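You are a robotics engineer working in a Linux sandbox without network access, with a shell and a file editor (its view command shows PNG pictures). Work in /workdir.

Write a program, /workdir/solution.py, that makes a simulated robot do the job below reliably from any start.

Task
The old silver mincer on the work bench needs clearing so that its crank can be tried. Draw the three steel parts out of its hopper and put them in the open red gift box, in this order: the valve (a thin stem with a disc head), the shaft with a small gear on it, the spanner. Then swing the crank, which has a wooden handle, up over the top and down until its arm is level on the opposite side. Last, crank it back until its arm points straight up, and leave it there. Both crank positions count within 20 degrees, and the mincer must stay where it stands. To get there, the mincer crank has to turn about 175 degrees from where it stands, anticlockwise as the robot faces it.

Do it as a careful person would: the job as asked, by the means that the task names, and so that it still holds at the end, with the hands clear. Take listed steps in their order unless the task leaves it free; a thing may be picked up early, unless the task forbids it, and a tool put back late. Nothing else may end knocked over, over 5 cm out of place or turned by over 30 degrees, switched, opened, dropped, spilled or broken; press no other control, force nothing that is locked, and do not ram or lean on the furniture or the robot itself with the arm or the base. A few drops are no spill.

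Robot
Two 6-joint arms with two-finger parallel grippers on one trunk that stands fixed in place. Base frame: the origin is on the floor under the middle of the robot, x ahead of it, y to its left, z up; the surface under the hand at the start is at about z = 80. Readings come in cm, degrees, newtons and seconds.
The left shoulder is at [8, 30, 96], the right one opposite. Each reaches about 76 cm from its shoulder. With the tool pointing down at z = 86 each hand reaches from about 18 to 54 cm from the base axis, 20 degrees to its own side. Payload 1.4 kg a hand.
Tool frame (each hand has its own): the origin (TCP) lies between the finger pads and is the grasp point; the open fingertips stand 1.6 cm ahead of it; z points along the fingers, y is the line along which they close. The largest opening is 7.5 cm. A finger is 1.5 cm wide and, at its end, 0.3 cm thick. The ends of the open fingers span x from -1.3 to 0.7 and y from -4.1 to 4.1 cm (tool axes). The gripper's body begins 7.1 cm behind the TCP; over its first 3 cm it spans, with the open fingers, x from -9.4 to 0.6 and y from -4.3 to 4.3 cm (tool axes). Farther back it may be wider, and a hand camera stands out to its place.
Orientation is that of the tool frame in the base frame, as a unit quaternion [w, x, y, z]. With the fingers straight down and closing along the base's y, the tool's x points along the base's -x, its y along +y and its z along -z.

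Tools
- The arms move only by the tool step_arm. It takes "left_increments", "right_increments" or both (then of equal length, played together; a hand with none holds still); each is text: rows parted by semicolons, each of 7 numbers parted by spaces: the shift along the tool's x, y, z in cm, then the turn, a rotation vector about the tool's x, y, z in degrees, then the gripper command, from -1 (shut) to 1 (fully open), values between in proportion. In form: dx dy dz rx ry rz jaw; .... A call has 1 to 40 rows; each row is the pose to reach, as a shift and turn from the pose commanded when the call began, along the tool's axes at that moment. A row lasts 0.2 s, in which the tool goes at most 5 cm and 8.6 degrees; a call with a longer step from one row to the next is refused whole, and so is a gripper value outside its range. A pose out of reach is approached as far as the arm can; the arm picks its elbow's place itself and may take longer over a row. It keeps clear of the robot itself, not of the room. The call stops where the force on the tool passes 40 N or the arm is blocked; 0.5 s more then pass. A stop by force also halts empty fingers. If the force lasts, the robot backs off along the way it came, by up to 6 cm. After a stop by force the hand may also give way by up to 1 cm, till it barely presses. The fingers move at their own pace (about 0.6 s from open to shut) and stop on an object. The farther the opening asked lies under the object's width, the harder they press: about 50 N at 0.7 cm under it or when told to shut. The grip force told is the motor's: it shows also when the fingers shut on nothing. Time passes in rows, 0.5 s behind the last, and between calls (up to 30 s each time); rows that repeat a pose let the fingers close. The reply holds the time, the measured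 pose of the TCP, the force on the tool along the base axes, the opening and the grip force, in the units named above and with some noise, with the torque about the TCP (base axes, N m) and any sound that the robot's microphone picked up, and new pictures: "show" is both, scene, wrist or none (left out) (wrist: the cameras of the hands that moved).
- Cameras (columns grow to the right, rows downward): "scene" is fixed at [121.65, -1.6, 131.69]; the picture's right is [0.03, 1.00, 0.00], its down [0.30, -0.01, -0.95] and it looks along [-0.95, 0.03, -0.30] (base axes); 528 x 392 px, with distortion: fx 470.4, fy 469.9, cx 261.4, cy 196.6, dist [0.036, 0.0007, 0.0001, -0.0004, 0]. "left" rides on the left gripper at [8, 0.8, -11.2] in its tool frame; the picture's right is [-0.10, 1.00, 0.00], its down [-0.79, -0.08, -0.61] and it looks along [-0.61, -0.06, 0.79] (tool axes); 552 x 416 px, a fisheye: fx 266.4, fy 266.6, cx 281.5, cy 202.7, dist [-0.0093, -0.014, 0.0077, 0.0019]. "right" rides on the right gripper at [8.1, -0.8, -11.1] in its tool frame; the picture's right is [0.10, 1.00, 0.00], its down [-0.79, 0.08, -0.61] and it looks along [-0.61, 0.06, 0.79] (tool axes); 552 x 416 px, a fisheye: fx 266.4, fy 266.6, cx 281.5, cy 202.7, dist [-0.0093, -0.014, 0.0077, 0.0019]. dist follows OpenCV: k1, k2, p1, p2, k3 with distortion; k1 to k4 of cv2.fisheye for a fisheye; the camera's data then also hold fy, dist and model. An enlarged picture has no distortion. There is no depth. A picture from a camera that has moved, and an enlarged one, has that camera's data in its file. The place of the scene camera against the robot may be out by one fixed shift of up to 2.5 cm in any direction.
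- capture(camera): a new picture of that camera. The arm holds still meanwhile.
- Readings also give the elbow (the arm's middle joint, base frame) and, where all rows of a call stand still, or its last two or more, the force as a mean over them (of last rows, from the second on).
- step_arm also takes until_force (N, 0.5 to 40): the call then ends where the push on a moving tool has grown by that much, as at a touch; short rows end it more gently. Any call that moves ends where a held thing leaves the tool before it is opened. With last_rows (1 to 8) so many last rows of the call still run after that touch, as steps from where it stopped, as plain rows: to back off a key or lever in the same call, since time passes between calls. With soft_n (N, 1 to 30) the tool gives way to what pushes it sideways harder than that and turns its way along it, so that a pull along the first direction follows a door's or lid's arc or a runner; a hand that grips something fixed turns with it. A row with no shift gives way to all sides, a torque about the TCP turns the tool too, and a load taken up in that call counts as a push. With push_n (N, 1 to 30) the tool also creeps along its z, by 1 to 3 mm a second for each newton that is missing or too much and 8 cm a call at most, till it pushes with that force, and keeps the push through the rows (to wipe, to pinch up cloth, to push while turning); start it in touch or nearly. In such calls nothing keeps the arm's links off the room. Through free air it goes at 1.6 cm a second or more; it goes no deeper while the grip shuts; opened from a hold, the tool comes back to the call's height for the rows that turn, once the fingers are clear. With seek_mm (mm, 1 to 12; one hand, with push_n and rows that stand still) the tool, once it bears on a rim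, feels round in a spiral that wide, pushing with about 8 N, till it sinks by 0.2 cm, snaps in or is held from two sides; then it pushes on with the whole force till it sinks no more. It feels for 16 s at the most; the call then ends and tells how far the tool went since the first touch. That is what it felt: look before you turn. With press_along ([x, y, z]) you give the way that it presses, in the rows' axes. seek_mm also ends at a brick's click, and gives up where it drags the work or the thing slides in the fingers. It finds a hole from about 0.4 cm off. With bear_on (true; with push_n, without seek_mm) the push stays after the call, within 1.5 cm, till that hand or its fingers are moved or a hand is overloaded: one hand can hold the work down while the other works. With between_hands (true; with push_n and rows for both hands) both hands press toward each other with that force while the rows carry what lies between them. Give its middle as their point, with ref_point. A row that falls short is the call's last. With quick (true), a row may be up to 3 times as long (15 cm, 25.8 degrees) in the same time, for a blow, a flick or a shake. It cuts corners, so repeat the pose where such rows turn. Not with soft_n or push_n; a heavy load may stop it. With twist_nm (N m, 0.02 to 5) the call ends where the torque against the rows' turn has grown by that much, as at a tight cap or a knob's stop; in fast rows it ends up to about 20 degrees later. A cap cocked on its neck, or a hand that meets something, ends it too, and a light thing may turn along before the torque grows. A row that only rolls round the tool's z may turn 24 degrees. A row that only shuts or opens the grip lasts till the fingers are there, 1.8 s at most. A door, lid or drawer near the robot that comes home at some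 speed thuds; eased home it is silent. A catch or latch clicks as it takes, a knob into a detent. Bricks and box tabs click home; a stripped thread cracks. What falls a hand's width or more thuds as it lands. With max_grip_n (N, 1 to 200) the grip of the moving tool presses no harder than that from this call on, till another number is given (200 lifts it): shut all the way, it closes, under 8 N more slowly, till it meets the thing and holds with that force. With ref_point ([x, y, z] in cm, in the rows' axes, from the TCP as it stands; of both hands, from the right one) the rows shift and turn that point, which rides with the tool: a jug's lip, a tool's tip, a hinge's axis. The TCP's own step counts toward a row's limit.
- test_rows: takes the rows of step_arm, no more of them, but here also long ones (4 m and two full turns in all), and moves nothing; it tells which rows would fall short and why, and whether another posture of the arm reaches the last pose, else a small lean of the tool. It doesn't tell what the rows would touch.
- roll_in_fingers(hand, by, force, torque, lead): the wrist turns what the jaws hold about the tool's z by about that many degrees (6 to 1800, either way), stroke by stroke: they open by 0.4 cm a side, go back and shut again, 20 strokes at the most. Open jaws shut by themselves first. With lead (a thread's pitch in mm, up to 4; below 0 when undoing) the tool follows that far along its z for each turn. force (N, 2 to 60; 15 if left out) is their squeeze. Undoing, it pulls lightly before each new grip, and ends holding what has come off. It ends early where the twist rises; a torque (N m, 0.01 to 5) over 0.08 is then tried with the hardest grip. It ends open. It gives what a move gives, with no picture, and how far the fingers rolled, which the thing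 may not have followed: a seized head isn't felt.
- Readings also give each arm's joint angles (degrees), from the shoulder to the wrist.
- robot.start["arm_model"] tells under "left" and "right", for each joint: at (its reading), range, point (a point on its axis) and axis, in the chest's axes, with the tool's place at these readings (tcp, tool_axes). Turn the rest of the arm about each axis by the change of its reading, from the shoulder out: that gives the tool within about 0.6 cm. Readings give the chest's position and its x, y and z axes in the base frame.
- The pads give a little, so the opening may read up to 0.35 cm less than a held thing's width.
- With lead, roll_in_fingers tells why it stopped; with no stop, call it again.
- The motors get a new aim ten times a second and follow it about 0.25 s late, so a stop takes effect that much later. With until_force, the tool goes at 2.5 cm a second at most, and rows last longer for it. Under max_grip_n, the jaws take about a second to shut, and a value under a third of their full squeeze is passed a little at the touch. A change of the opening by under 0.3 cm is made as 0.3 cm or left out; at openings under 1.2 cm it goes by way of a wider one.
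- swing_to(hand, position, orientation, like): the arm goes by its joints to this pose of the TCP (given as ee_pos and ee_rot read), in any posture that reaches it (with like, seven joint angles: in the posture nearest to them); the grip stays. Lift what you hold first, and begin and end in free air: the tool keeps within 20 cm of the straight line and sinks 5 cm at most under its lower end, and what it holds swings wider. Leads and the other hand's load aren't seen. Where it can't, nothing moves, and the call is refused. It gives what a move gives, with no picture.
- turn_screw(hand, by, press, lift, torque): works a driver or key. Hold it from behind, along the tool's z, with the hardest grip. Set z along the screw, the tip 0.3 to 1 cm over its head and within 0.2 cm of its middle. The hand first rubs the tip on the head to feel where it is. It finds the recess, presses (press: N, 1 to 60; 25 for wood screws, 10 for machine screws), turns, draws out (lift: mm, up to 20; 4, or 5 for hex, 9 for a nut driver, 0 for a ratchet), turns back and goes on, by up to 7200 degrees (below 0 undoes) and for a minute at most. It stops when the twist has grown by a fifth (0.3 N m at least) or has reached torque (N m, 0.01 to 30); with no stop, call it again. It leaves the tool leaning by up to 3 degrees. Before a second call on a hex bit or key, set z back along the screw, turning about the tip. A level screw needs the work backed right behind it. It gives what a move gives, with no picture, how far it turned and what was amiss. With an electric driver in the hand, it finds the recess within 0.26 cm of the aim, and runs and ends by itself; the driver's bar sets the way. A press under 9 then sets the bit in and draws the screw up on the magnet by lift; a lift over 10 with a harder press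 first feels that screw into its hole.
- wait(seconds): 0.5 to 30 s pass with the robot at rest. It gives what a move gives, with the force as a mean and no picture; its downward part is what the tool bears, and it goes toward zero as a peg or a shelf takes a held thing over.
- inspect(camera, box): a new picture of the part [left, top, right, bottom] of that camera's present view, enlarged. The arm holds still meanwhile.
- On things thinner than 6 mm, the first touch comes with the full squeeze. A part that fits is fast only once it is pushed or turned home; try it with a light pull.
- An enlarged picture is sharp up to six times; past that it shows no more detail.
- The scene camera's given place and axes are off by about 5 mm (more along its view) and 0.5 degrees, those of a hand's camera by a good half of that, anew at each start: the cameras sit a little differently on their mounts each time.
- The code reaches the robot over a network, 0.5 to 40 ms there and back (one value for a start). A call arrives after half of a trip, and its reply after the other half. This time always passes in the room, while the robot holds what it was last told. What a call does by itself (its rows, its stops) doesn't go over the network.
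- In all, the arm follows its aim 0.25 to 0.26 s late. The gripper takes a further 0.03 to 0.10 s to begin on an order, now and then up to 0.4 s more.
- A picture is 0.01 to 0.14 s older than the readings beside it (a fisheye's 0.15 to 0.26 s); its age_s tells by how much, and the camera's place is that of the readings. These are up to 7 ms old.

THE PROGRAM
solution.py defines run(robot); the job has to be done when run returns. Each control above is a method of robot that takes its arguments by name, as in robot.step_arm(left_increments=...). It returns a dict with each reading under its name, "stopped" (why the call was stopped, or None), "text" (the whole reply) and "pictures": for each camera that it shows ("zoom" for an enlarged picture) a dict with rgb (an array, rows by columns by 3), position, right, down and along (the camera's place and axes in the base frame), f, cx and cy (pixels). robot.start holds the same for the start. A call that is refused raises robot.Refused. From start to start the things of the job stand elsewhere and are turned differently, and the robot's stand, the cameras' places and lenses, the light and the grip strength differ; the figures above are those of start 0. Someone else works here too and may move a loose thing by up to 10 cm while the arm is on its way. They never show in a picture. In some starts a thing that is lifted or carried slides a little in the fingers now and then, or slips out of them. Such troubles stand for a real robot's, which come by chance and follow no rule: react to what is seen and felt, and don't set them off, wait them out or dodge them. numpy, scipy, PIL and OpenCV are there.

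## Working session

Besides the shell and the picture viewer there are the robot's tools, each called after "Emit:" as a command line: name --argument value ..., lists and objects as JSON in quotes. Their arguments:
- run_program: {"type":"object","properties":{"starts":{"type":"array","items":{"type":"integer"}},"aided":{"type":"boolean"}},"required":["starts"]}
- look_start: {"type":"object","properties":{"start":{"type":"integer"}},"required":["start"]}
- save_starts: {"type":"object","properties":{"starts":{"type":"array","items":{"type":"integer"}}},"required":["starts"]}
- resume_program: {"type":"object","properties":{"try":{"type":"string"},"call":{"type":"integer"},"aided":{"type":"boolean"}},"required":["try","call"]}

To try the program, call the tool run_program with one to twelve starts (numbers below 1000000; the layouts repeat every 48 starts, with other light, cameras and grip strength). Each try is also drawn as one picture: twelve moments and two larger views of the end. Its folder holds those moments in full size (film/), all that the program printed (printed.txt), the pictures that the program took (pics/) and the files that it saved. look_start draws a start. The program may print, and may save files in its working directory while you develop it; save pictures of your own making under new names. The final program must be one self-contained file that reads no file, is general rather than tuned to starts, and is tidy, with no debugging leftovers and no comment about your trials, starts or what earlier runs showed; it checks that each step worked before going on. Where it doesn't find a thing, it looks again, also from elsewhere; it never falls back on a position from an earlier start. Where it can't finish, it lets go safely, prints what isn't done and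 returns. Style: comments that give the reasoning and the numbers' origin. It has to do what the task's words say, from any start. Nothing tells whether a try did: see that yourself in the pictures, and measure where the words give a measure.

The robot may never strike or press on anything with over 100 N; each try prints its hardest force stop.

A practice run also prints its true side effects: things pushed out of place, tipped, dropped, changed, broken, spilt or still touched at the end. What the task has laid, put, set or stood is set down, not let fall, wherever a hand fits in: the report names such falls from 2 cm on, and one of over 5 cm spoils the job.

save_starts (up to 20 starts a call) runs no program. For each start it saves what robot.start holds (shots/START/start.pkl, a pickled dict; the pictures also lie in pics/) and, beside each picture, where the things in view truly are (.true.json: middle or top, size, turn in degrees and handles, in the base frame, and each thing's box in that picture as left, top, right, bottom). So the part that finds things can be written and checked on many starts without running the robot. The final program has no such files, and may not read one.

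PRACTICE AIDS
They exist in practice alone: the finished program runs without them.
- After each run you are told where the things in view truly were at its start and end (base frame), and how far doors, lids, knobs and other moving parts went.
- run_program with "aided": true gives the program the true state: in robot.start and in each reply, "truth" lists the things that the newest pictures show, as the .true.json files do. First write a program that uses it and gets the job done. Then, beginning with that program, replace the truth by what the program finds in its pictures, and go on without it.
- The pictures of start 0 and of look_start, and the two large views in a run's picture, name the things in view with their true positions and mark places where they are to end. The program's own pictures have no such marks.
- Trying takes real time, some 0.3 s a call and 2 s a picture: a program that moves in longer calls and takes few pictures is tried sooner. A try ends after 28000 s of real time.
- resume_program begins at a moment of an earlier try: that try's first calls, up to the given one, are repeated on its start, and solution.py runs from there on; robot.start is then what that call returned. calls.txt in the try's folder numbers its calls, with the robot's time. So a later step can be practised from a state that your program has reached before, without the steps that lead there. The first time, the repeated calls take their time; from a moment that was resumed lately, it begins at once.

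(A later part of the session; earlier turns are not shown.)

Emit:
run_program --starts '[55,108,109,110,111,113,115,116,117,119,120,121]' --aided true

```text
start 55: the program ran to its end; ended at 336 s after 256 calls; force stops 0; side effects: none; picture: runs/023_start55/film.png
truly, at the start (base frame, cm): engine valve middle [68.3, 0.3, 97.8], turned 65.0 degrees; gift box middle [66.6, -37.0, 84.8], turned 175.0 degrees; pinion shaft middle [64.8, -3.2, 98.0], turned 65.0 degrees; old spanner middle [67.0, 0.2, 97.5], turned 65.0 degrees; mincer crank middle [57.6, -11.6, 91.9], turned to -56.8 degrees (shut 0.0, open 360.0); strap drawer middle [60.7, -35.0, 66.9], slid to 0.0 (shut 0.0, open 32.0); tag drawer middle [60.7, 15.5, 66.9], slid to 0.0 (shut 0.0, open 32.0); ribbon bracelet middle [72.5, 24.0, 81.1], turned -90.0 degrees; leather key fob middle [75.0, -30.9, 80.3], turned -90.0 degrees; brown fob key ring middle [75.0, -26.8, 80.3], turned to -0.1 degrees (shut -120.0, open 120.0); care card middle [73.5, -17.2, 80.1], turned -90.0 degrees; sponge middle [75.0, 40.0, 81.6]; mincer ornament middle [70.8, -0.1, 87.8], turned 90.0 degrees; corded bracelet middle [75.0, -49.0, 80.8], turned -90.0 degrees; leather key fob middle [81.5, -30.9, 80.3], turned -90.0 degrees; mincer ring nut middle [72.3, 0.1, 90.7], turned to 0.0 degrees (shut 0.0, open 120.0)
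truly, at the end (base frame, cm): engine valve middle [66.6, -37.9, 81.4], turned -43.0 degrees; gift box middle [66.6, -37.0, 84.8], turned 175.0 degrees; mincer crank middle [57.5, 0.5, 102.4], turned to 27.8 degrees (shut 0.0, open 360.0); ribbon bracelet middle [72.5, 24.0, 81.1], turned -90.0 degrees; mincer ornament middle [70.7, -0.3, 87.8], turned 88.0 degrees; sponge middle [75.0, 40.0, 81.6]; corded bracelet middle [75.0, -49.0, 80.8], turned -90.0 degrees; mincer ring nut middle [72.2, -0.1, 90.7], turned to 0.0 degrees (shut 0.0, open 120.0); leather key fob middle [75.0, -30.9, 80.3], turned -90.0 degrees; brown fob key ring middle [75.0, -26.8, 80.3], turned to -0.1 degrees (shut -120.0, open 120.0); strap drawer middle [60.7, -35.0, 66.9], slid to 0.0 (shut 0.0, open 32.0)
truly, parts that move: mincer crank turns from 0 (shut) to 360 (open) degrees: -56.8 at the start, -57.5 to 116.5 on the way, 27.8 at the end; strap drawer slides from 0 (shut) to 320 (open) mm: 0 at the start, 0 to 0 on the way, 0 at the end; tag drawer slides from 0 (shut) to 320 (open) mm: 0 at the start, 0 to 0 on the way, 0 at the end; brown fob key ring turns from -120 (shut) to 120 (open) degrees: -0.1 at the start, -0.1 to -0.1 on the way, -0.1 at the end; mincer ring nut turns from 0 (shut) to 120 (open) degrees: 0 at the start, 0 to 0 on the way, 0 at the end; brown fob rivet slides from 0 (shut) to 3 (open) mm: 0 at the start, 0 to 0 on the way, 0 at the end; press ram slides from 0 (shut) to 30 (open) mm: 0 at the start, 0 to 0 on the way, 0 at the end; press lever turns from 0 (shut) to 63 (open) degrees: -0 at the start, -0 to -0 on the way, -0 at the end
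Trouble: stopped in row 6 (left hand): the held thing left the tool; the commanded pose is now the measured one
Done: the three parts are in the gift box, and the crank has been over and stands upright.

start 108: the program ran to its end; ended at 431 s after 316 calls; force stops 0; side effects: none; picture: runs/023_start108/film.png
truly, at the start (base frame, cm): engine valve middle [63.3, 0.3, 97.8], turned 65.0 degrees; gift box middle [48.3, -25.4, 84.8], turned -107.0 degrees; pinion shaft middle [59.8, -3.2, 98.0], turned 65.0 degrees; old spanner middle [62.0, 0.2, 97.5], turned 65.0 degrees; mincer crank middle [52.6, -11.6, 91.9], turned to -56.8 degrees (shut 0.0, open 360.0); ribbon bracelet middle [67.5, 24.0, 81.1], turned -90.0 degrees; tag drawer middle [55.7, 15.5, 66.9], slid to 0.0 (shut 0.0, open 32.0); sponge middle [70.0, 40.0, 81.6]; strap drawer middle [55.7, -35.0, 66.9], slid to 0.0 (shut 0.0, open 32.0); mincer ornament middle [65.8, -0.1, 87.8], turned 90.0 degrees; leather key fob middle [70.0, -30.9, 80.3], turned -90.0 degrees; brown fob key ring middle [70.0, -26.8, 80.3], turned to -0.1 degrees (shut -120.0, open 120.0); care card middle [68.5, -17.2, 80.1], turned -90.0 degrees; mincer ring nut middle [67.3, 0.1, 90.7], turned to 0.0 degrees (shut 0.0, open 120.0); box lid middle [79.2, 21.0, 83.2], turned -86.0 degrees; gift box middle [79.2, 21.0, 81.6], turned -86.0 degrees
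truly, at the end (base frame, cm): engine valve middle [47.1, -23.3, 81.4], turned -65.0 degrees; gift box middle [48.3, -25.4, 84.8], turned -107.0 degrees; pinion shaft middle [47.9, -24.7, 81.6], turned -81.0 degrees; mincer crank middle [52.5, 0.4, 102.4], turned to 27.8 degrees (shut 0.0, open 360.0); ribbon bracelet middle [67.5, 24.0, 81.1], turned -90.0 degrees; corded bracelet middle [70.0, -49.0, 80.8], turned -90.0 degrees; sponge middle [70.0, 40.0, 81.6]; leather key fob middle [70.0, -30.9, 80.3], turned -90.0 degrees; mincer ornament middle [65.7, -0.2, 87.8], turned 88.0 degrees; brown fob key ring middle [70.0, -26.8, 80.3], turned to -0.1 degrees (shut -120.0, open 120.0); mincer ring nut middle [67.3, -0.1, 90.7], turned to 0.0 degrees (shut 0.0, open 120.0); strap drawer middle [55.7, -35.0, 66.9], slid to 0.0 (shut 0.0, open 32.0); ribbon bracelet middle [77.5, -40.0, 81.2], turned -90.0 degrees
truly, parts that move: mincer crank turns from 0 (shut) to 360 (open) degrees: -56.8 at the start, -57.3 to 116.4 on the way, 27.8 at the end; tag drawer slides from 0 (shut) to 320 (open) mm: 0 at the start, 0 to 0 on the way, 0 at the end; strap drawer slides from 0 (shut) to 320 (open) mm: 0 at the start, 0 to 0 on the way, 0 at the end; brown fob key ring turns from -120 (shut) to 120 (open) degrees: -0.1 at the start, -0.1 to -0.1 on the way, -0.1 at the end; mincer ring nut turns from 0 (shut) to 120 (open) degrees: 0 at the start, 0 to 0 on the way, 0 at the end; teal fob key ring turns from -120 (shut) to 120 (open) degrees: -0.1 at the start, -0.1 to -0.1 on the way, -0.1 at the end; teal fob rivet slides from 0 (shut) to 3 (open) mm: 0 at the start, 0 to 0 on the way, 0 at the end; brown fob rivet slides from 0 (shut) to 3 (open) mm: 0 at the start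, 0 to 0 on the way, 0 at the end
Trouble: the mincer isn't where it was
Trouble: the mincer isn't found
Trouble: the mincer isn't found
Trouble: the mincer isn't found
Trouble: the mincer isn't found
Trouble: the mincer isn't found
Not done: the crank back to upright

start 109: the program ran to its end; ended at 398 s after 300 calls; force stops 0; side effects: none; picture: runs/023_start109/film.png
truly, at the start (base frame, cm): engine valve middle [63.3, 5.3, 97.8], turned 65.0 degrees; gift box middle [52.7, -40.4, 84.8], turned -59.0 degrees; pinion shaft middle [59.8, 1.8, 98.0], turned 65.0 degrees; old spanner middle [62.0, 5.2, 97.5], turned 65.0 degrees; mincer crank middle [52.6, -6.6, 91.9], turned to -56.8 degrees (shut 0.0, open 360.0); strap drawer middle [55.7, -30.0, 66.9], slid to 0.0 (shut 0.0, open 32.0); tag drawer middle [55.7, 20.5, 66.9], slid to 0.0 (shut 0.0, open 32.0); ribbon bracelet middle [67.5, 29.0, 81.1], turned -90.0 degrees; leather key fob middle [70.0, -25.9, 80.3], turned -90.0 degrees; brown fob key ring middle [70.0, -21.8, 80.3], turned to -0.1 degrees (shut -120.0, open 120.0); mincer ornament middle [65.8, 4.9, 87.8], turned 90.0 degrees; corded bracelet middle [70.0, -44.0, 80.8], turned -90.0 degrees; sponge middle [70.0, 45.0, 81.6]; care card middle [68.5, -12.2, 80.1], turned -90.0 degrees; mincer ring nut middle [67.3, 5.1, 90.7], turned to 0.0 degrees (shut 0.0, open 120.0); leather key fob middle [76.5, -25.9, 80.3], turned -90.0 degrees
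truly, at the end (base frame, cm): engine valve middle [51.6, -37.2, 81.4], turned 149.0 degrees; gift box middle [52.8, -40.4, 84.8], turned -59.0 degrees; pinion shaft middle [53.8, -42.3, 81.6], turned -89.0 degrees; old spanner middle [50.5, -38.3, 81.6], turned 137.0 degrees; mincer crank middle [52.5, 6.0, 102.4], turned to 31.2 degrees (shut 0.0, open 360.0); ribbon bracelet middle [67.5, 29.0, 81.1], turned -90.0 degrees; mincer ornament middle [65.8, 4.8, 87.8], turned 89.0 degrees; mincer ring nut middle [67.3, 4.9, 90.7], turned to 0.0 degrees (shut 0.0, open 120.0); corded bracelet middle [70.0, -44.0, 80.8], turned -90.0 degrees; sponge middle [70.0, 45.0, 81.6]; leather key fob middle [70.0, -25.9, 80.3], turned -90.0 degrees; leather strap middle [66.5, -65.0, 80.2], turned -92.0 degrees; tag drawer middle [55.7, 20.5, 66.9], slid to 0.0 (shut 0.0, open 32.0)
truly, parts that move: mincer crank turns from 0 (shut) to 360 (open) degrees: -56.8 at the start, -57.3 to 113 on the way, 31.2 at the end; strap drawer slides from 0 (shut) to 320 (open) mm: 0 at the start, 0 to 0 on the way, 0 at the end; tag drawer slides from 0 (shut) to 320 (open) mm: 0 at the start, 0 to 0 on the way, 0 at the end; brown fob key ring turns from -120 (shut) to 120 (open) degrees: -0.1 at the start, -0.1 to -0.1 on the way, -0.1 at the end; mincer ring nut turns from 0 (shut) to 120 (open) degrees: 0 at the start, 0 to 0 on the way, 0 at the end; brown fob rivet slides from 0 (shut) to 3 (open) mm: 0 at the start, 0 to 0 on the way, 0 at the end; press ram slides from 0 (shut) to 30 (open) mm: 0 at the start, 0 to 0 on the way, 0 at the end; teal fob rivet slides from 0 (shut) to 3 (open) mm: 0 at the start, 0 to 0 on the way, 0 at the end
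Trouble: the mincer isn't where it was
Trouble: the mincer isn't where it was
Trouble: the mincer isn't where it was
Trouble: the mincer isn't where it was
Trouble: the mincer isn't where it was
Trouble: the mincer isn't where it was
Not done: the crank back to upright

start 110: the program ran to its end; ended at 265 s after 183 calls; force stops 0; side effects: none; picture: runs/023_start110/film.png
truly, at the start (base frame, cm): engine valve middle [63.3, 5.3, 97.8], turned 65.0 degrees; gift box middle [58.1, -31.2, 84.8], turned 13.0 degrees; pinion shaft middle [59.8, 1.8, 98.0], turned 65.0 degrees; old spanner middle [62.0, 5.2, 97.5], turned 65.0 degrees; mincer crank middle [52.6, -6.6, 91.9], turned to -56.8 degrees (shut 0.0, open 360.0); strap drawer middle [55.7, -30.0, 66.9], slid to 0.0 (shut 0.0, open 32.0); tag drawer middle [55.7, 20.5, 66.9], slid to 0.0 (shut 0.0, open 32.0); ribbon bracelet middle [67.5, 29.0, 81.1], turned -90.0 degrees; leather key fob middle [70.0, -25.9, 80.3], turned -90.0 degrees; brown fob key ring middle [70.0, -21.8, 80.3], turned to -0.1 degrees (shut -120.0, open 120.0); mincer ornament middle [65.8, 4.9, 87.8], turned 90.0 degrees; corded bracelet middle [70.0, -44.0, 80.8], turned -90.0 degrees; sponge middle [70.0, 45.0, 81.6]; care card middle [68.5, -12.2, 80.1], turned -90.0 degrees; mincer ring nut middle [67.3, 5.1, 90.7], turned to 0.0 degrees (shut 0.0, open 120.0); leather key fob middle [76.5, -25.9, 80.3], turned -90.0 degrees
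truly, at the end (base frame, cm): engine valve middle [66.8, 5.8, 95.9], turned 31.0 degrees; gift box middle [58.1, -31.2, 84.8], turned 13.0 degrees; pinion shaft middle [60.9, 3.3, 98.0], turned 41.0 degrees; old spanner middle [64.3, 5.5, 97.5], turned 42.0 degrees; mincer crank middle [50.9, -1.7, 90.4], turned to -63.8 degrees (shut 0.0, open 360.0); ribbon bracelet middle [67.5, 29.0, 81.1], turned -90.0 degrees; mincer ornament middle [67.7, 3.7, 87.8], turned 67.0 degrees; corded bracelet middle [70.0, -44.0, 80.8], turned -90.0 degrees; mincer ring nut middle [69.1, 3.3, 90.7], turned to 0.0 degrees (shut 0.0, open 120.0); sponge middle [70.0, 45.0, 81.6]; leather key fob middle [70.0, -25.9, 80.3], turned -90.0 degrees; leather strap middle [66.5, -65.0, 80.2], turned -92.0 degrees; strap drawer middle [55.7, -30.0, 66.9], slid to 0.0 (shut 0.0, open 32.0); ribbon bracelet middle [77.5, -35.0, 81.2], turned -90.0 degrees; box lid middle [79.2, 26.0, 83.2], turned -86.0 degrees
truly, parts that move: mincer crank turns from 0 (shut) to 360 (open) degrees: -56.8 at the start, -63.8 to -56.8 on the way, -63.8 at the end; strap drawer slides from 0 (shut) to 320 (open) mm: 0 at the start, 0 to 0 on the way, 0 at the end; tag drawer slides from 0 (shut) to 320 (open) mm: 0 at the start, 0 to 0 on the way, 0 at the end; brown fob key ring turns from -120 (shut) to 120 (open) degrees: -0.1 at the start, -0.1 to -0.1 on the way, -0.1 at the end; mincer ring nut turns from 0 (shut) to 120 (open) degrees: 0 at the start, 0 to 0 on the way, 0 at the end; brown fob rivet slides from 0 (shut) to 3 (open) mm: 0 at the start, 0 to 0 on the way, 0 at the end
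Trouble: stopped in row 5 (left hand): the held thing left the tool; the commanded pose is now the measured one
Trouble: the valve isn't where it was in the hopper
Trouble: the left hand has missed the valve
Trouble: the valve sticks in the hopper
Trouble: the valve sticks in the hopper
Trouble: the valve sticks in the hopper
Not done: the valve into the gift box; the shaft into the gift box; the spanner into the gift box; the crank over to level; the crank back to upright

start 111: the program ran to its end; ended at 422 s after 312 calls; force stops 0; side effects: none; picture: runs/023_start111/film.png
truly, at the start (base frame, cm): engine valve middle [68.3, 0.3, 97.8], turned 65.0 degrees; gift box middle [48.9, -36.3, 84.8], turned -103.0 degrees; pinion shaft middle [64.8, -3.2, 98.0], turned 65.0 degrees; old spanner middle [67.0, 0.2, 97.5], turned 65.0 degrees; mincer crank middle [57.6, -11.6, 91.9], turned to -56.8 degrees (shut 0.0, open 360.0); tag drawer middle [60.7, 15.5, 66.9], slid to 0.0 (shut 0.0, open 32.0); ribbon bracelet middle [72.5, 24.0, 81.1], turned -90.0 degrees; sponge middle [75.0, 40.0, 81.6]; strap drawer middle [60.7, -35.0, 66.9], slid to 0.0 (shut 0.0, open 32.0); mincer ornament middle [70.8, -0.1, 87.8], turned 90.0 degrees; mincer ring nut middle [72.3, 0.1, 90.7], turned to 0.0 degrees (shut 0.0, open 120.0)
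truly, at the end (base frame, cm): engine valve middle [48.7, -35.5, 81.4], turned -24.0 degrees; gift box middle [48.9, -36.3, 84.8], turned -103.0 degrees; pinion shaft middle [48.4, -37.4, 81.6], turned -121.0 degrees; old spanner middle [49.8, -33.5, 81.3], turned -5.0 degrees; mincer crank middle [57.5, 0.4, 102.4], turned to 27.3 degrees (shut 0.0, open 360.0); ribbon bracelet middle [72.5, 24.0, 81.1], turned -90.0 degrees; corded bracelet middle [75.0, -49.0, 80.8], turned -90.0 degrees; sponge middle [75.0, 40.0, 81.6]; leather key fob middle [75.0, -30.9, 80.3], turned -90.0 degrees; mincer ornament middle [70.7, -0.2, 87.8], turned 88.0 degrees; brown fob key ring middle [75.0, -26.8, 80.3], turned to -0.1 degrees (shut -120.0, open 120.0); mincer ring nut middle [72.2, -0.1, 90.7], turned to 0.0 degrees (shut 0.0, open 120.0); strap drawer middle [60.7, -35.0, 66.9], slid to 0.0 (shut 0.0, open 32.0); ribbon bracelet middle [82.5, -40.0, 81.2], turned -90.0 degrees
truly, parts that move: mincer crank turns from 0 (shut) to 360 (open) degrees: -56.8 at the start, -57.2 to 115.7 on the way, 27.3 at the end; tag drawer slides from 0 (shut) to 320 (open) mm: 0 at the start, 0 to 0 on the way, 0 at the end; strap drawer slides from 0 (shut) to 320 (open) mm: 0 at the start, 0 to 0 on the way, 0 at the end; mincer ring nut turns from 0 (shut) to 120 (open) degrees: 0 at the start, 0 to 0 on the way, 0 at the end; brown fob key ring turns from -120 (shut) to 120 (open) degrees: -0.1 at the start, -0.1 to -0.1 on the way, -0.1 at the end; brown fob rivet slides from 0 (shut) to 3 (open) mm: 0 at the start, 0 to 0 on the way, 0 at the end; teal fob rivet slides from 0 (shut) to 3 (open) mm: 0 at the start, 0 to 0 on the way, 0 at the end; teal fob key ring turns from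 -120 (shut) to 120 (open) degrees: -0.1 at the start, -0.1 to -0.1 on the way, -0.1 at the end
Trouble: the mincer isn't where it was
Trouble: the mincer isn't where it was
Trouble: the mincer isn't where it was
Trouble: the mincer isn't where it was
Trouble: the mincer isn't where it was
Trouble: the mincer isn't where it was
Not done: the crank back to upright

start 113: the program ran to its end; ended at 442 s after 331 calls; force stops 0; side effects: none; picture: runs/023_start113/film.png
truly, at the start (base frame, cm): engine valve middle [68.3, 0.3, 97.8], turned 65.0 degrees; gift box middle [54.2, -34.2, 84.8], turned 3.0 degrees; pinion shaft middle [64.8, -3.2, 98.0], turned 65.0 degrees; old spanner middle [67.0, 0.2, 97.5], turned 65.0 degrees; mincer crank middle [57.6, -11.6, 91.9], turned to -56.8 degrees (shut 0.0, open 360.0); strap drawer middle [60.7, -35.0, 66.9], slid to 0.0 (shut 0.0, open 32.0); tag drawer middle [60.7, 15.5, 66.9], slid to 0.0 (shut 0.0, open 32.0); ribbon bracelet middle [72.5, 24.0, 81.1], turned -90.0 degrees; leather key fob middle [75.0, -30.9, 80.3], turned -90.0 degrees; care card middle [73.5, -17.2, 80.1], turned -90.0 degrees; sponge middle [75.0, 40.0, 81.6]; corded bracelet middle [75.0, -49.0, 80.8], turned -90.0 degrees; mincer ornament middle [70.8, -0.1, 87.8], turned 90.0 degrees; leather key fob middle [81.5, -30.9, 80.3], turned -90.0 degrees; mincer ring nut middle [72.3, 0.1, 90.7], turned to 0.0 degrees (shut 0.0, open 120.0); ribbon bracelet middle [82.5, -40.0, 81.2], turned -90.0 degrees
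truly, at the end (base frame, cm): engine valve middle [53.7, -30.6, 81.4], turned -89.0 degrees; gift box middle [54.2, -34.2, 84.8], turned 3.0 degrees; pinion shaft middle [53.8, -36.0, 81.6], turned -109.0 degrees; old spanner middle [55.2, -32.3, 80.6], turned 100.0 degrees; mincer crank middle [57.5, 0.7, 102.4], turned to 28.7 degrees (shut 0.0, open 360.0); ribbon bracelet middle [72.5, 24.0, 81.1], turned -90.0 degrees; corded bracelet middle [75.0, -49.0, 80.8], turned -90.0 degrees; sponge middle [75.0, 40.0, 81.6]; leather key fob middle [75.0, -30.9, 80.3], turned -90.0 degrees; mincer ornament middle [70.7, -0.2, 87.8], turned 88.0 degrees; brown fob key ring middle [75.0, -26.8, 80.3], turned to -0.1 degrees (shut -120.0, open 120.0); mincer ring nut middle [72.2, -0.1, 90.7], turned to 0.0 degrees (shut 0.0, open 120.0); strap drawer middle [60.7, -35.0, 66.9], slid to 0.0 (shut 0.0, open 32.0); ribbon bracelet middle [82.5, -40.0, 81.2], turned -90.0 degrees
truly, parts that move: mincer crank turns from 0 (shut) to 360 (open) degrees: -56.8 at the start, -57.4 to 117.2 on the way, 28.7 at the end; strap drawer slides from 0 (shut) to 320 (open) mm: 0 at the start, 0 to 0 on the way, 0 at the end; tag drawer slides from 0 (shut) to 320 (open) mm: 0 at the start, 0 to 0 on the way, 0 at the end; mincer ring nut turns from 0 (shut) to 120 (open) degrees: 0 at the start, 0 to 0 on the way, 0 at the end; brown fob rivet slides from 0 (shut) to 3 (open) mm: 0 at the start, 0 to 0 on the way, 0 at the end; brown fob key ring turns from -120 (shut) to 120 (open) degrees: -0.1 at the start, -0.1 to -0.1 on the way, -0.1 at the end; teal fob key ring turns from -120 (shut) to 120 (open) degrees: -0.1 at the start, -0.1 to -0.1 on the way, -0.1 at the end; teal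 fob rivet slides from 0 (shut) to 3 (open) mm: 0 at the start, 0 to 0 on the way, 0 at the end
Trouble: the mincer isn't where it was
Trouble: the mincer isn't where it was
Trouble: the mincer isn't where it was
Trouble: the mincer isn't where it was
Trouble: the mincer isn't where it was
Trouble: the mincer isn't where it was
Not done: the crank back to upright

start 115: the program ran to its end; ended at 157 s after 103 calls; force stops 0; side effects: none; picture: runs/023_start115/film.png
truly, at the start (base frame, cm): engine valve middle [73.3, 5.3, 97.8], turned 65.0 degrees; gift box middle [59.5, -26.2, 84.8], turned -14.0 degrees; pinion shaft middle [69.8, 1.8, 98.0], turned 65.0 degrees; old spanner middle [72.0, 5.2, 97.5], turned 65.0 degrees; mincer crank middle [62.6, -6.6, 91.9], turned to -56.8 degrees (shut 0.0, open 360.0); strap drawer middle [65.7, -30.0, 66.9], slid to 0.0 (shut 0.0, open 32.0); tag drawer middle [65.7, 20.5, 66.9], slid to 0.0 (shut 0.0, open 32.0); ribbon bracelet middle [77.5, 29.0, 81.1], turned -90.0 degrees; leather key fob middle [80.0, -25.9, 80.3], turned -90.0 degrees; mincer ornament middle [75.8, 4.9, 87.8], turned 90.0 degrees; corded bracelet middle [80.0, -44.0, 80.8], turned -90.0 degrees; sponge middle [80.0, 45.0, 81.6]; care card middle [78.5, -12.2, 80.1], turned -90.0 degrees
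truly, at the end (base frame, cm): engine valve middle [49.0, 0.6, 80.9], turned 93.0 degrees; gift box middle [59.5, -26.2, 84.8], turned -14.0 degrees; pinion shaft middle [69.8, 1.8, 98.0], turned 65.0 degrees; old spanner middle [72.0, 5.3, 97.5], turned 65.0 degrees; mincer crank middle [62.6, -6.6, 91.8], turned to -57.0 degrees (shut 0.0, open 360.0); ribbon bracelet middle [77.5, 29.0, 81.1], turned -90.0 degrees; mincer ornament middle [75.8, 4.9, 87.8], turned 90.0 degrees; corded bracelet middle [80.0, -44.0, 80.8], turned -90.0 degrees; mincer ring nut middle [77.3, 5.1, 90.7], turned to 0.0 degrees (shut 0.0, open 120.0); leather key fob middle [80.0, -25.9, 80.3], turned -90.0 degrees; sponge middle [80.0, 45.0, 81.6]; leather strap middle [76.5, -65.0, 80.2], turned -92.0 degrees; brown fob key ring middle [80.0, -21.8, 80.3], turned to -0.1 degrees (shut -120.0, open 120.0); tag drawer middle [65.7, 20.5, 66.9], slid to 0.0 (shut 0.0, open 32.0); ribbon bracelet middle [87.5, -35.0, 81.2], turned -90.0 degrees; strap drawer middle [65.7, -30.0, 66.9], slid to 0.0 (shut 0.0, open 32.0)
truly, parts that move: mincer crank turns from 0 (shut) to 360 (open) degrees: -56.8 at the start, -57 to -56.8 on the way, -57 at the end; strap drawer slides from 0 (shut) to 320 (open) mm: 0 at the start, 0 to 0 on the way, 0 at the end; tag drawer slides from 0 (shut) to 320 (open) mm: 0 at the start, 0 to 0 on the way, 0 at the end; mincer ring nut turns from 0 (shut) to 120 (open) degrees: 0 at the start, 0 to 0 on the way, 0 at the end; brown fob rivet slides from 0 (shut) to 3 (open) mm: 0 at the start, 0 to 0 on the way, 0 at the end; brown fob key ring turns from -120 (shut) to 120 (open) degrees: -0.1 at the start, -0.1 to -0.1 on the way, -0.1 at the end
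Trouble: the crank isn't found
Trouble: a pose is out of the left arm's reach
Trouble: the mincer isn't found
Trouble: the mincer isn't found
Trouble: the mincer isn't found
Trouble: the crank isn't found
Not done: the valve into the gift box; the shaft into the gift box; the spanner into the gift box; the crank over to level; the crank back to upright

start 116: the program ran to its end; ended at 371 s after 296 calls; force stops 0; side effects: none; picture: runs/023_start116/film.png
truly, at the start (base frame, cm): engine valve middle [68.3, 5.3, 97.8], turned 65.0 degrees; gift box middle [60.0, -38.2, 84.8], turned 43.0 degrees; pinion shaft middle [64.8, 1.8, 98.0], turned 65.0 degrees; old spanner middle [67.0, 5.2, 97.5], turned 65.0 degrees; mincer crank middle [57.6, -6.6, 91.9], turned to -56.8 degrees (shut 0.0, open 360.0); strap drawer middle [60.7, -30.0, 66.9], slid to 0.0 (shut 0.0, open 32.0); tag drawer middle [60.7, 20.5, 66.9], slid to 0.0 (shut 0.0, open 32.0); ribbon bracelet middle [72.5, 29.0, 81.1], turned -90.0 degrees; leather key fob middle [75.0, -25.9, 80.3], turned -90.0 degrees; brown fob key ring middle [75.0, -21.8, 80.3], turned to -0.1 degrees (shut -120.0, open 120.0); mincer ornament middle [70.8, 4.9, 87.8], turned 90.0 degrees; corded bracelet middle [75.0, -44.0, 80.8], turned -90.0 degrees; sponge middle [75.0, 45.0, 81.6]; care card middle [73.5, -12.2, 80.1], turned -90.0 degrees; mincer ring nut middle [72.3, 5.1, 90.7], turned to 0.0 degrees (shut 0.0, open 120.0); leather key fob middle [81.5, -25.9, 80.3], turned -90.0 degrees
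truly, at the end (base frame, cm): engine valve middle [60.2, -37.0, 81.4], turned -54.0 degrees; gift box middle [60.0, -38.2, 84.8], turned 43.0 degrees; pinion shaft middle [60.1, -39.1, 81.5], turned -115.0 degrees; old spanner middle [61.1, -35.3, 81.7], turned 26.0 degrees; mincer crank middle [57.6, -6.6, 91.8], turned to -57.2 degrees (shut 0.0, open 360.0); ribbon bracelet middle [72.5, 29.0, 81.1], turned -90.0 degrees; mincer ornament middle [70.8, 4.9, 87.8], turned 90.0 degrees; mincer ring nut middle [72.3, 5.1, 90.7], turned to 0.0 degrees (shut 0.0, open 120.0); corded bracelet middle [75.0, -44.0, 80.8], turned -90.0 degrees; sponge middle [75.0, 45.0, 81.6]; leather key fob middle [75.0, -25.9, 80.3], turned -90.0 degrees; leather strap middle [71.5, -65.0, 80.2], turned -92.0 degrees; tag drawer middle [60.7, 20.5, 66.9], slid to 0.0 (shut 0.0, open 32.0); box lid middle [84.2, 26.0, 83.2], turned -86.0 degrees; brown fob key ring middle [75.0, -21.8, 80.3], turned to -0.1 degrees (shut -120.0, open 120.0)
truly, parts that move: mincer crank turns from 0 (shut) to 360 (open) degrees: -56.8 at the start, -57.2 to -56.8 on the way, -57.2 at the end; strap drawer slides from 0 (shut) to 320 (open) mm: 0 at the start, 0 to 0 on the way, 0 at the end; tag drawer slides from 0 (shut) to 320 (open) mm: 0 at the start, 0 to 0 on the way, 0 at the end; brown fob key ring turns from -120 (shut) to 120 (open) degrees: -0.1 at the start, -0.1 to -0.1 on the way, -0.1 at the end; mincer ring nut turns from 0 (shut) to 120 (open) degrees: 0 at the start, 0 to 0 on the way, 0 at the end; brown fob rivet slides from 0 (shut) to 3 (open) mm: 0 at the start, 0 to 0 on the way, 0 at the end; press ram slides from 0 (shut) to 30 (open) mm: 0 at the start, 0 to 0 on the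 way, 0 at the end; teal fob key ring turns from -120 (shut) to 120 (open) degrees: -0.1 at the start, -0.1 to -0.1 on the way, -0.1 at the end
Trouble: the mincer isn't where it was
Trouble: the mincer isn't found
Trouble: the mincer isn't found
Trouble: the mincer isn't found
Trouble: the mincer isn't found
Trouble: the mincer isn't found
Not done: the crank over to level; the crank back to upright

start 117: the program ran to its end; ended at 309 s after 234 calls; force stops 0; side effects: none; picture: runs/023_start117/film.png
truly, at the start (base frame, cm): engine valve middle [73.3, 5.3, 97.8], turned 65.0 degrees; gift box middle [54.3, -17.8, 84.8], turned 21.0 degrees; pinion shaft middle [69.8, 1.8, 98.0], turned 65.0 degrees; old spanner middle [72.0, 5.2, 97.5], turned 65.0 degrees; mincer crank middle [62.6, -6.6, 91.9], turned to -56.8 degrees (shut 0.0, open 360.0); strap drawer middle [65.7, -30.0, 66.9], slid to 0.0 (shut 0.0, open 32.0); tag drawer middle [65.7, 20.5, 66.9], slid to 0.0 (shut 0.0, open 32.0); ribbon bracelet middle [77.5, 29.0, 81.1], turned -90.0 degrees; leather key fob middle [80.0, -25.9, 80.3], turned -90.0 degrees; mincer ornament middle [75.8, 4.9, 87.8], turned 90.0 degrees; sponge middle [80.0, 45.0, 81.6]; care card middle [78.5, -12.2, 80.1], turned -90.0 degrees; corded bracelet middle [80.0, -44.0, 80.8], turned -90.0 degrees
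truly, at the end (base frame, cm): gift box middle [55.7, -16.6, 84.8], turned 14.0 degrees; pinion shaft middle [56.2, -16.2, 81.8], turned -141.0 degrees; old spanner middle [54.8, -18.9, 82.0], turned -78.0 degrees; mincer crank middle [62.4, 5.3, 102.4], turned to 29.6 degrees (shut 0.0, open 360.0); mincer ornament middle [75.7, 5.0, 87.8], turned 91.0 degrees; ribbon bracelet middle [77.5, 29.0, 81.1], turned -90.0 degrees; mincer ring nut middle [77.2, 5.2, 90.7], turned to 0.0 degrees (shut 0.0, open 120.0); corded bracelet middle [80.0, -44.0, 80.8], turned -90.0 degrees; sponge middle [80.0, 45.0, 81.6]; leather key fob middle [80.0, -25.9, 80.3], turned -90.0 degrees; leather strap middle [76.5, -65.0, 80.2], turned -92.0 degrees; tag drawer middle [65.7, 20.5, 66.9], slid to 0.0 (shut 0.0, open 32.0)
truly, parts that move: mincer crank turns from 0 (shut) to 360 (open) degrees: -56.8 at the start, -62.5 to 117.3 on the way, 29.6 at the end; strap drawer slides from 0 (shut) to 320 (open) mm: 0 at the start, 0 to 0 on the way, 0 at the end; tag drawer slides from 0 (shut) to 320 (open) mm: 0 at the start, 0 to 0 on the way, 0 at the end; mincer ring nut turns from 0 (shut) to 120 (open) degrees: 0 at the start, 0 to 0 on the way, 0 at the end; brown fob key ring turns from -120 (shut) to 120 (open) degrees: -0.1 at the start, -0.1 to -0.1 on the way, -0.1 at the end; teal fob key ring turns from -120 (shut) to 120 (open) degrees: -0.1 at the start, -0.1 to -0.1 on the way, -0.1 at the end; teal fob rivet slides from 0 (shut) to 3 (open) mm: 0 at the start, 0 to 0 on the way, 0 at the end; brown fob rivet slides from 0 (shut) to 3 (open) mm: 0 at the start, 0 to 0 on the way, 0 at the end
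Done: the three parts are in the gift box, and the crank has been over and stands upright.

start 119: the program ran to its end; ended at 324 s after 240 calls; force stops 0; side effects: none; picture: runs/023_start119/film.png
truly, at the start (base frame, cm): engine valve middle [73.3, 5.3, 97.8], turned 65.0 degrees; gift box middle [58.1, -14.7, 84.8], turned -71.0 degrees; pinion shaft middle [69.8, 1.8, 98.0], turned 65.0 degrees; old spanner middle [72.0, 5.2, 97.5], turned 65.0 degrees; mincer crank middle [62.6, -6.6, 91.9], turned to -56.8 degrees (shut 0.0, open 360.0); strap drawer middle [65.7, -30.0, 66.9], slid to 0.0 (shut 0.0, open 32.0); tag drawer middle [65.7, 20.5, 66.9], slid to 0.0 (shut 0.0, open 32.0); ribbon bracelet middle [77.5, 29.0, 81.1], turned -90.0 degrees; leather key fob middle [80.0, -25.9, 80.3], turned -90.0 degrees; mincer ornament middle [75.8, 4.9, 87.8], turned 90.0 degrees; care card middle [78.5, -12.2, 80.1], turned -90.0 degrees; sponge middle [80.0, 45.0, 81.6]
truly, at the end (base frame, cm): engine valve middle [57.3, -15.3, 81.4], turned -63.0 degrees; gift box middle [58.1, -14.7, 84.8], turned -71.0 degrees; mincer crank middle [62.5, 5.5, 102.4], turned to 28.3 degrees (shut 0.0, open 360.0); ribbon bracelet middle [77.5, 29.0, 81.1], turned -90.0 degrees; mincer ornament middle [75.7, 4.8, 87.8], turned 89.0 degrees; corded bracelet middle [80.0, -44.0, 80.8], turned -90.0 degrees; mincer ring nut middle [77.3, 4.9, 90.7], turned to 0.0 degrees (shut 0.0, open 120.0); sponge middle [80.0, 45.0, 81.6]; leather key fob middle [80.0, -25.9, 80.3], turned -90.0 degrees; brown fob key ring middle [80.0, -21.8, 80.3], turned to -0.1 degrees (shut -120.0, open 120.0); leather strap middle [76.5, -65.0, 80.2], turned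 -92.0 degrees; ribbon bracelet middle [87.5, -35.0, 81.2], turned -90.0 degrees; strap drawer middle [65.7, -30.0, 66.9], slid to 0.0 (shut 0.0, open 32.0); tag drawer middle [65.7, 20.5, 66.9], slid to 0.0 (shut 0.0, open 32.0); box lid middle [89.2, 26.0, 83.2], turned -86.0 degrees
truly, parts that move: mincer crank turns from 0 (shut) to 360 (open) degrees: -56.8 at the start, -57.2 to 120.7 on the way, 28.3 at the end; strap drawer slides from 0 (shut) to 320 (open) mm: 0 at the start, 0 to 0 on the way, 0 at the end; tag drawer slides from 0 (shut) to 320 (open) mm: 0 at the start, 0 to 0 on the way, 0 at the end; mincer ring nut turns from 0 (shut) to 120 (open) degrees: 0 at the start, 0 to 0 on the way, 0 at the end; brown fob key ring turns from -120 (shut) to 120 (open) degrees: -0.1 at the start, -0.1 to -0.1 on the way, -0.1 at the end; teal fob key ring turns from -120 (shut) to 120 (open) degrees: -0.1 at the start, -0.1 to -0.1 on the way, -0.1 at the end; brown fob rivet slides from 0 (shut) to 3 (open) mm: 0 at the start, 0 to 0 on the way, 0 at the end; cash box key turns from 0 (shut) to 90 (open) degrees: -0 at the start, -0 to -0 on the way, -0 at the end
Done: the three parts are in the gift box, and the crank has been over and stands upright.

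start 120: the program ran to its end; ended at 334 s after 249 calls; force stops 0; side effects: none; picture: runs/023_start120/film.png
truly, at the start (base frame, cm): engine valve middle [63.3, 5.3, 97.8], turned 65.0 degrees; gift box middle [47.2, -22.4, 84.8], turned -153.0 degrees; pinion shaft middle [59.8, 1.8, 98.0], turned 65.0 degrees; old spanner middle [62.0, 5.2, 97.5], turned 65.0 degrees; mincer crank middle [52.6, -6.6, 91.9], turned to -56.8 degrees (shut 0.0, open 360.0); tag drawer middle [55.7, 20.5, 66.9], slid to 0.0 (shut 0.0, open 32.0); ribbon bracelet middle [67.5, 29.0, 81.1], turned -90.0 degrees; strap drawer middle [55.7, -30.0, 66.9], slid to 0.0 (shut 0.0, open 32.0); mincer ornament middle [65.8, 4.9, 87.8], turned 90.0 degrees; sponge middle [70.0, 45.0, 81.6]; mincer ring nut middle [67.3, 5.1, 90.7], turned to 0.0 degrees (shut 0.0, open 120.0); box lid middle [79.2, 26.0, 83.2], turned -86.0 degrees; leather key fob middle [70.0, -25.9, 80.3], turned -90.0 degrees; gift box middle [79.2, 26.0, 81.6], turned -86.0 degrees; brown fob key ring middle [70.0, -21.8, 80.3], turned to -0.1 degrees (shut -120.0, open 120.0); corded bracelet middle [70.0, -44.0, 80.8], turned -90.0 degrees
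truly, at the end (base frame, cm): engine valve middle [46.4, -24.7, 81.4], turned 75.0 degrees; gift box middle [47.2, -22.4, 84.8], turned -153.0 degrees; pinion shaft middle [46.7, -23.3, 81.5], turned 90.0 degrees; old spanner middle [46.3, -19.9, 81.3], turned 32.0 degrees; mincer crank middle [52.5, 5.4, 102.4], turned to 28.1 degrees (shut 0.0, open 360.0); ribbon bracelet middle [67.5, 29.0, 81.1], turned -90.0 degrees; mincer ornament middle [65.8, 4.8, 87.8], turned 89.0 degrees; corded bracelet middle [70.0, -44.0, 80.8], turned -90.0 degrees; mincer ring nut middle [67.3, 5.0, 90.7], turned to 0.0 degrees (shut 0.0, open 120.0); leather key fob middle [70.0, -25.9, 80.3], turned -90.0 degrees; sponge middle [70.0, 45.0, 81.6]; brown fob key ring middle [70.0, -21.8, 80.3], turned to -0.1 degrees (shut -120.0, open 120.0); leather strap middle [66.5, -65.0, 80.2], turned -92.0 degrees; strap drawer middle [55.7, -30.0, 66.9], slid to 0.0 (shut 0.0, open 32.0); ribbon bracelet middle [77.5, -35.0, 81.2], turned -90.0 degrees; tag drawer middle [55.7, 20.5, 66.9], slid to 0.0 (shut 0.0, open 32.0)
truly, parts that move: mincer crank turns from 0 (shut) to 360 (open) degrees: -56.8 at the start, -57.3 to 117.9 on the way, 28.1 at the end; tag drawer slides from 0 (shut) to 320 (open) mm: 0 at the start, 0 to 0 on the way, 0 at the end; strap drawer slides from 0 (shut) to 320 (open) mm: 0 at the start, 0 to 0 on the way, 0 at the end; mincer ring nut turns from 0 (shut) to 120 (open) degrees: 0 at the start, 0 to 0 on the way, 0 at the end; brown fob key ring turns from -120 (shut) to 120 (open) degrees: -0.1 at the start, -0.1 to -0.1 on the way, -0.1 at the end; brown fob rivet slides from 0 (shut) to 3 (open) mm: 0 at the start, 0 to 0 on the way, 0 at the end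; teal fob rivet slides from 0 (shut) to 3 (open) mm: 0 at the start, 0 to 0 on the way, 0 at the end; teal fob key ring turns from -120 (shut) to 120 (open) degrees: -0.1 at the start, -0.1 to -0.1 on the way, -0.1 at the end
Trouble: the spanner has slid in the fingers
Done: the three parts are in the gift box, and the crank has been over and stands upright.

start 121: the program ran to its end; ended at 418 s after 320 calls; force stops 0; side effects: none; picture: runs/023_start121/film.png
truly, at the start (base frame, cm): engine valve middle [68.3, 5.3, 97.8], turned 65.0 degrees; gift box middle [56.4, -37.3, 84.8], turned -128.0 degrees; pinion shaft middle [64.8, 1.8, 98.0], turned 65.0 degrees; old spanner middle [67.0, 5.2, 97.5], turned 65.0 degrees; mincer crank middle [57.6, -6.6, 91.9], turned to -56.8 degrees (shut 0.0, open 360.0); strap drawer middle [60.7, -30.0, 66.9], slid to 0.0 (shut 0.0, open 32.0); tag drawer middle [60.7, 20.5, 66.9], slid to 0.0 (shut 0.0, open 32.0); ribbon bracelet middle [72.5, 29.0, 81.1], turned -90.0 degrees; leather key fob middle [75.0, -25.9, 80.3], turned -90.0 degrees; mincer ornament middle [70.8, 4.9, 87.8], turned 90.0 degrees; sponge middle [75.0, 45.0, 81.6]; corded bracelet middle [75.0, -44.0, 80.8], turned -90.0 degrees; care card middle [73.5, -12.2, 80.1], turned -90.0 degrees; mincer ring nut middle [72.3, 5.1, 90.7], turned to 0.0 degrees (shut 0.0, open 120.0); leather key fob middle [81.5, -25.9, 80.3], turned -90.0 degrees; ribbon bracelet middle [82.5, -35.0, 81.2], turned -90.0 degrees
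truly, at the end (base frame, cm): engine valve middle [56.1, -37.7, 81.4], turned 61.0 degrees; gift box middle [56.4, -37.3, 84.8], turned -128.0 degrees; pinion shaft middle [57.6, -35.4, 81.6], turned 81.0 degrees; old spanner middle [55.0, -39.5, 81.3], turned -41.0 degrees; mincer crank middle [57.5, 5.5, 102.4], turned to 28.6 degrees (shut 0.0, open 360.0); mincer ornament middle [70.7, 4.8, 87.8], turned 89.0 degrees; ribbon bracelet middle [72.5, 29.0, 81.1], turned -90.0 degrees; mincer ring nut middle [72.2, 4.9, 90.7], turned to 0.0 degrees (shut 0.0, open 120.0); corded bracelet middle [75.0, -44.0, 80.8], turned -90.0 degrees; sponge middle [75.0, 45.0, 81.6]; leather strap middle [71.5, -65.0, 80.2], turned -92.0 degrees; leather key fob middle [75.0, -25.9, 80.3], turned -90.0 degrees; tag drawer middle [60.7, 20.5, 66.9], slid to 0.0 (shut 0.0, open 32.0); box lid middle [84.2, 26.0, 83.2], turned -86.0 degrees
truly, parts that move: mincer crank turns from 0 (shut) to 360 (open) degrees: -56.8 at the start, -57.4 to 118.8 on the way, 28.6 at the end; strap drawer slides from 0 (shut) to 320 (open) mm: 0 at the start, 0 to 0 on the way, 0 at the end; tag drawer slides from 0 (shut) to 320 (open) mm: 0 at the start, 0 to 0 on the way, 0 at the end; mincer ring nut turns from 0 (shut) to 120 (open) degrees: 0 at the start, 0 to 0 on the way, 0 at the end; brown fob rivet slides from 0 (shut) to 3 (open) mm: 0 at the start, 0 to 0 on the way, 0 at the end; press ram slides from 0 (shut) to 30 (open) mm: 0 at the start, 0 to 0 on the way, 0 at the end; brown fob key ring turns from -120 (shut) to 120 (open) degrees: -0.1 at the start, -0.1 to -0.1 on the way, -0.1 at the end; teal fob rivet slides from 0 (shut) to 3 (open) mm: 0 at the start, 0 to 0 on the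 way, 0 at the end
Trouble: the mincer isn't where it was
Trouble: the mincer isn't found
Trouble: the mincer isn't where it was
Trouble: the mincer isn't found
Trouble: the mincer isn't found
Trouble: the mincer isn't found
Not done: the crank back to upright
```

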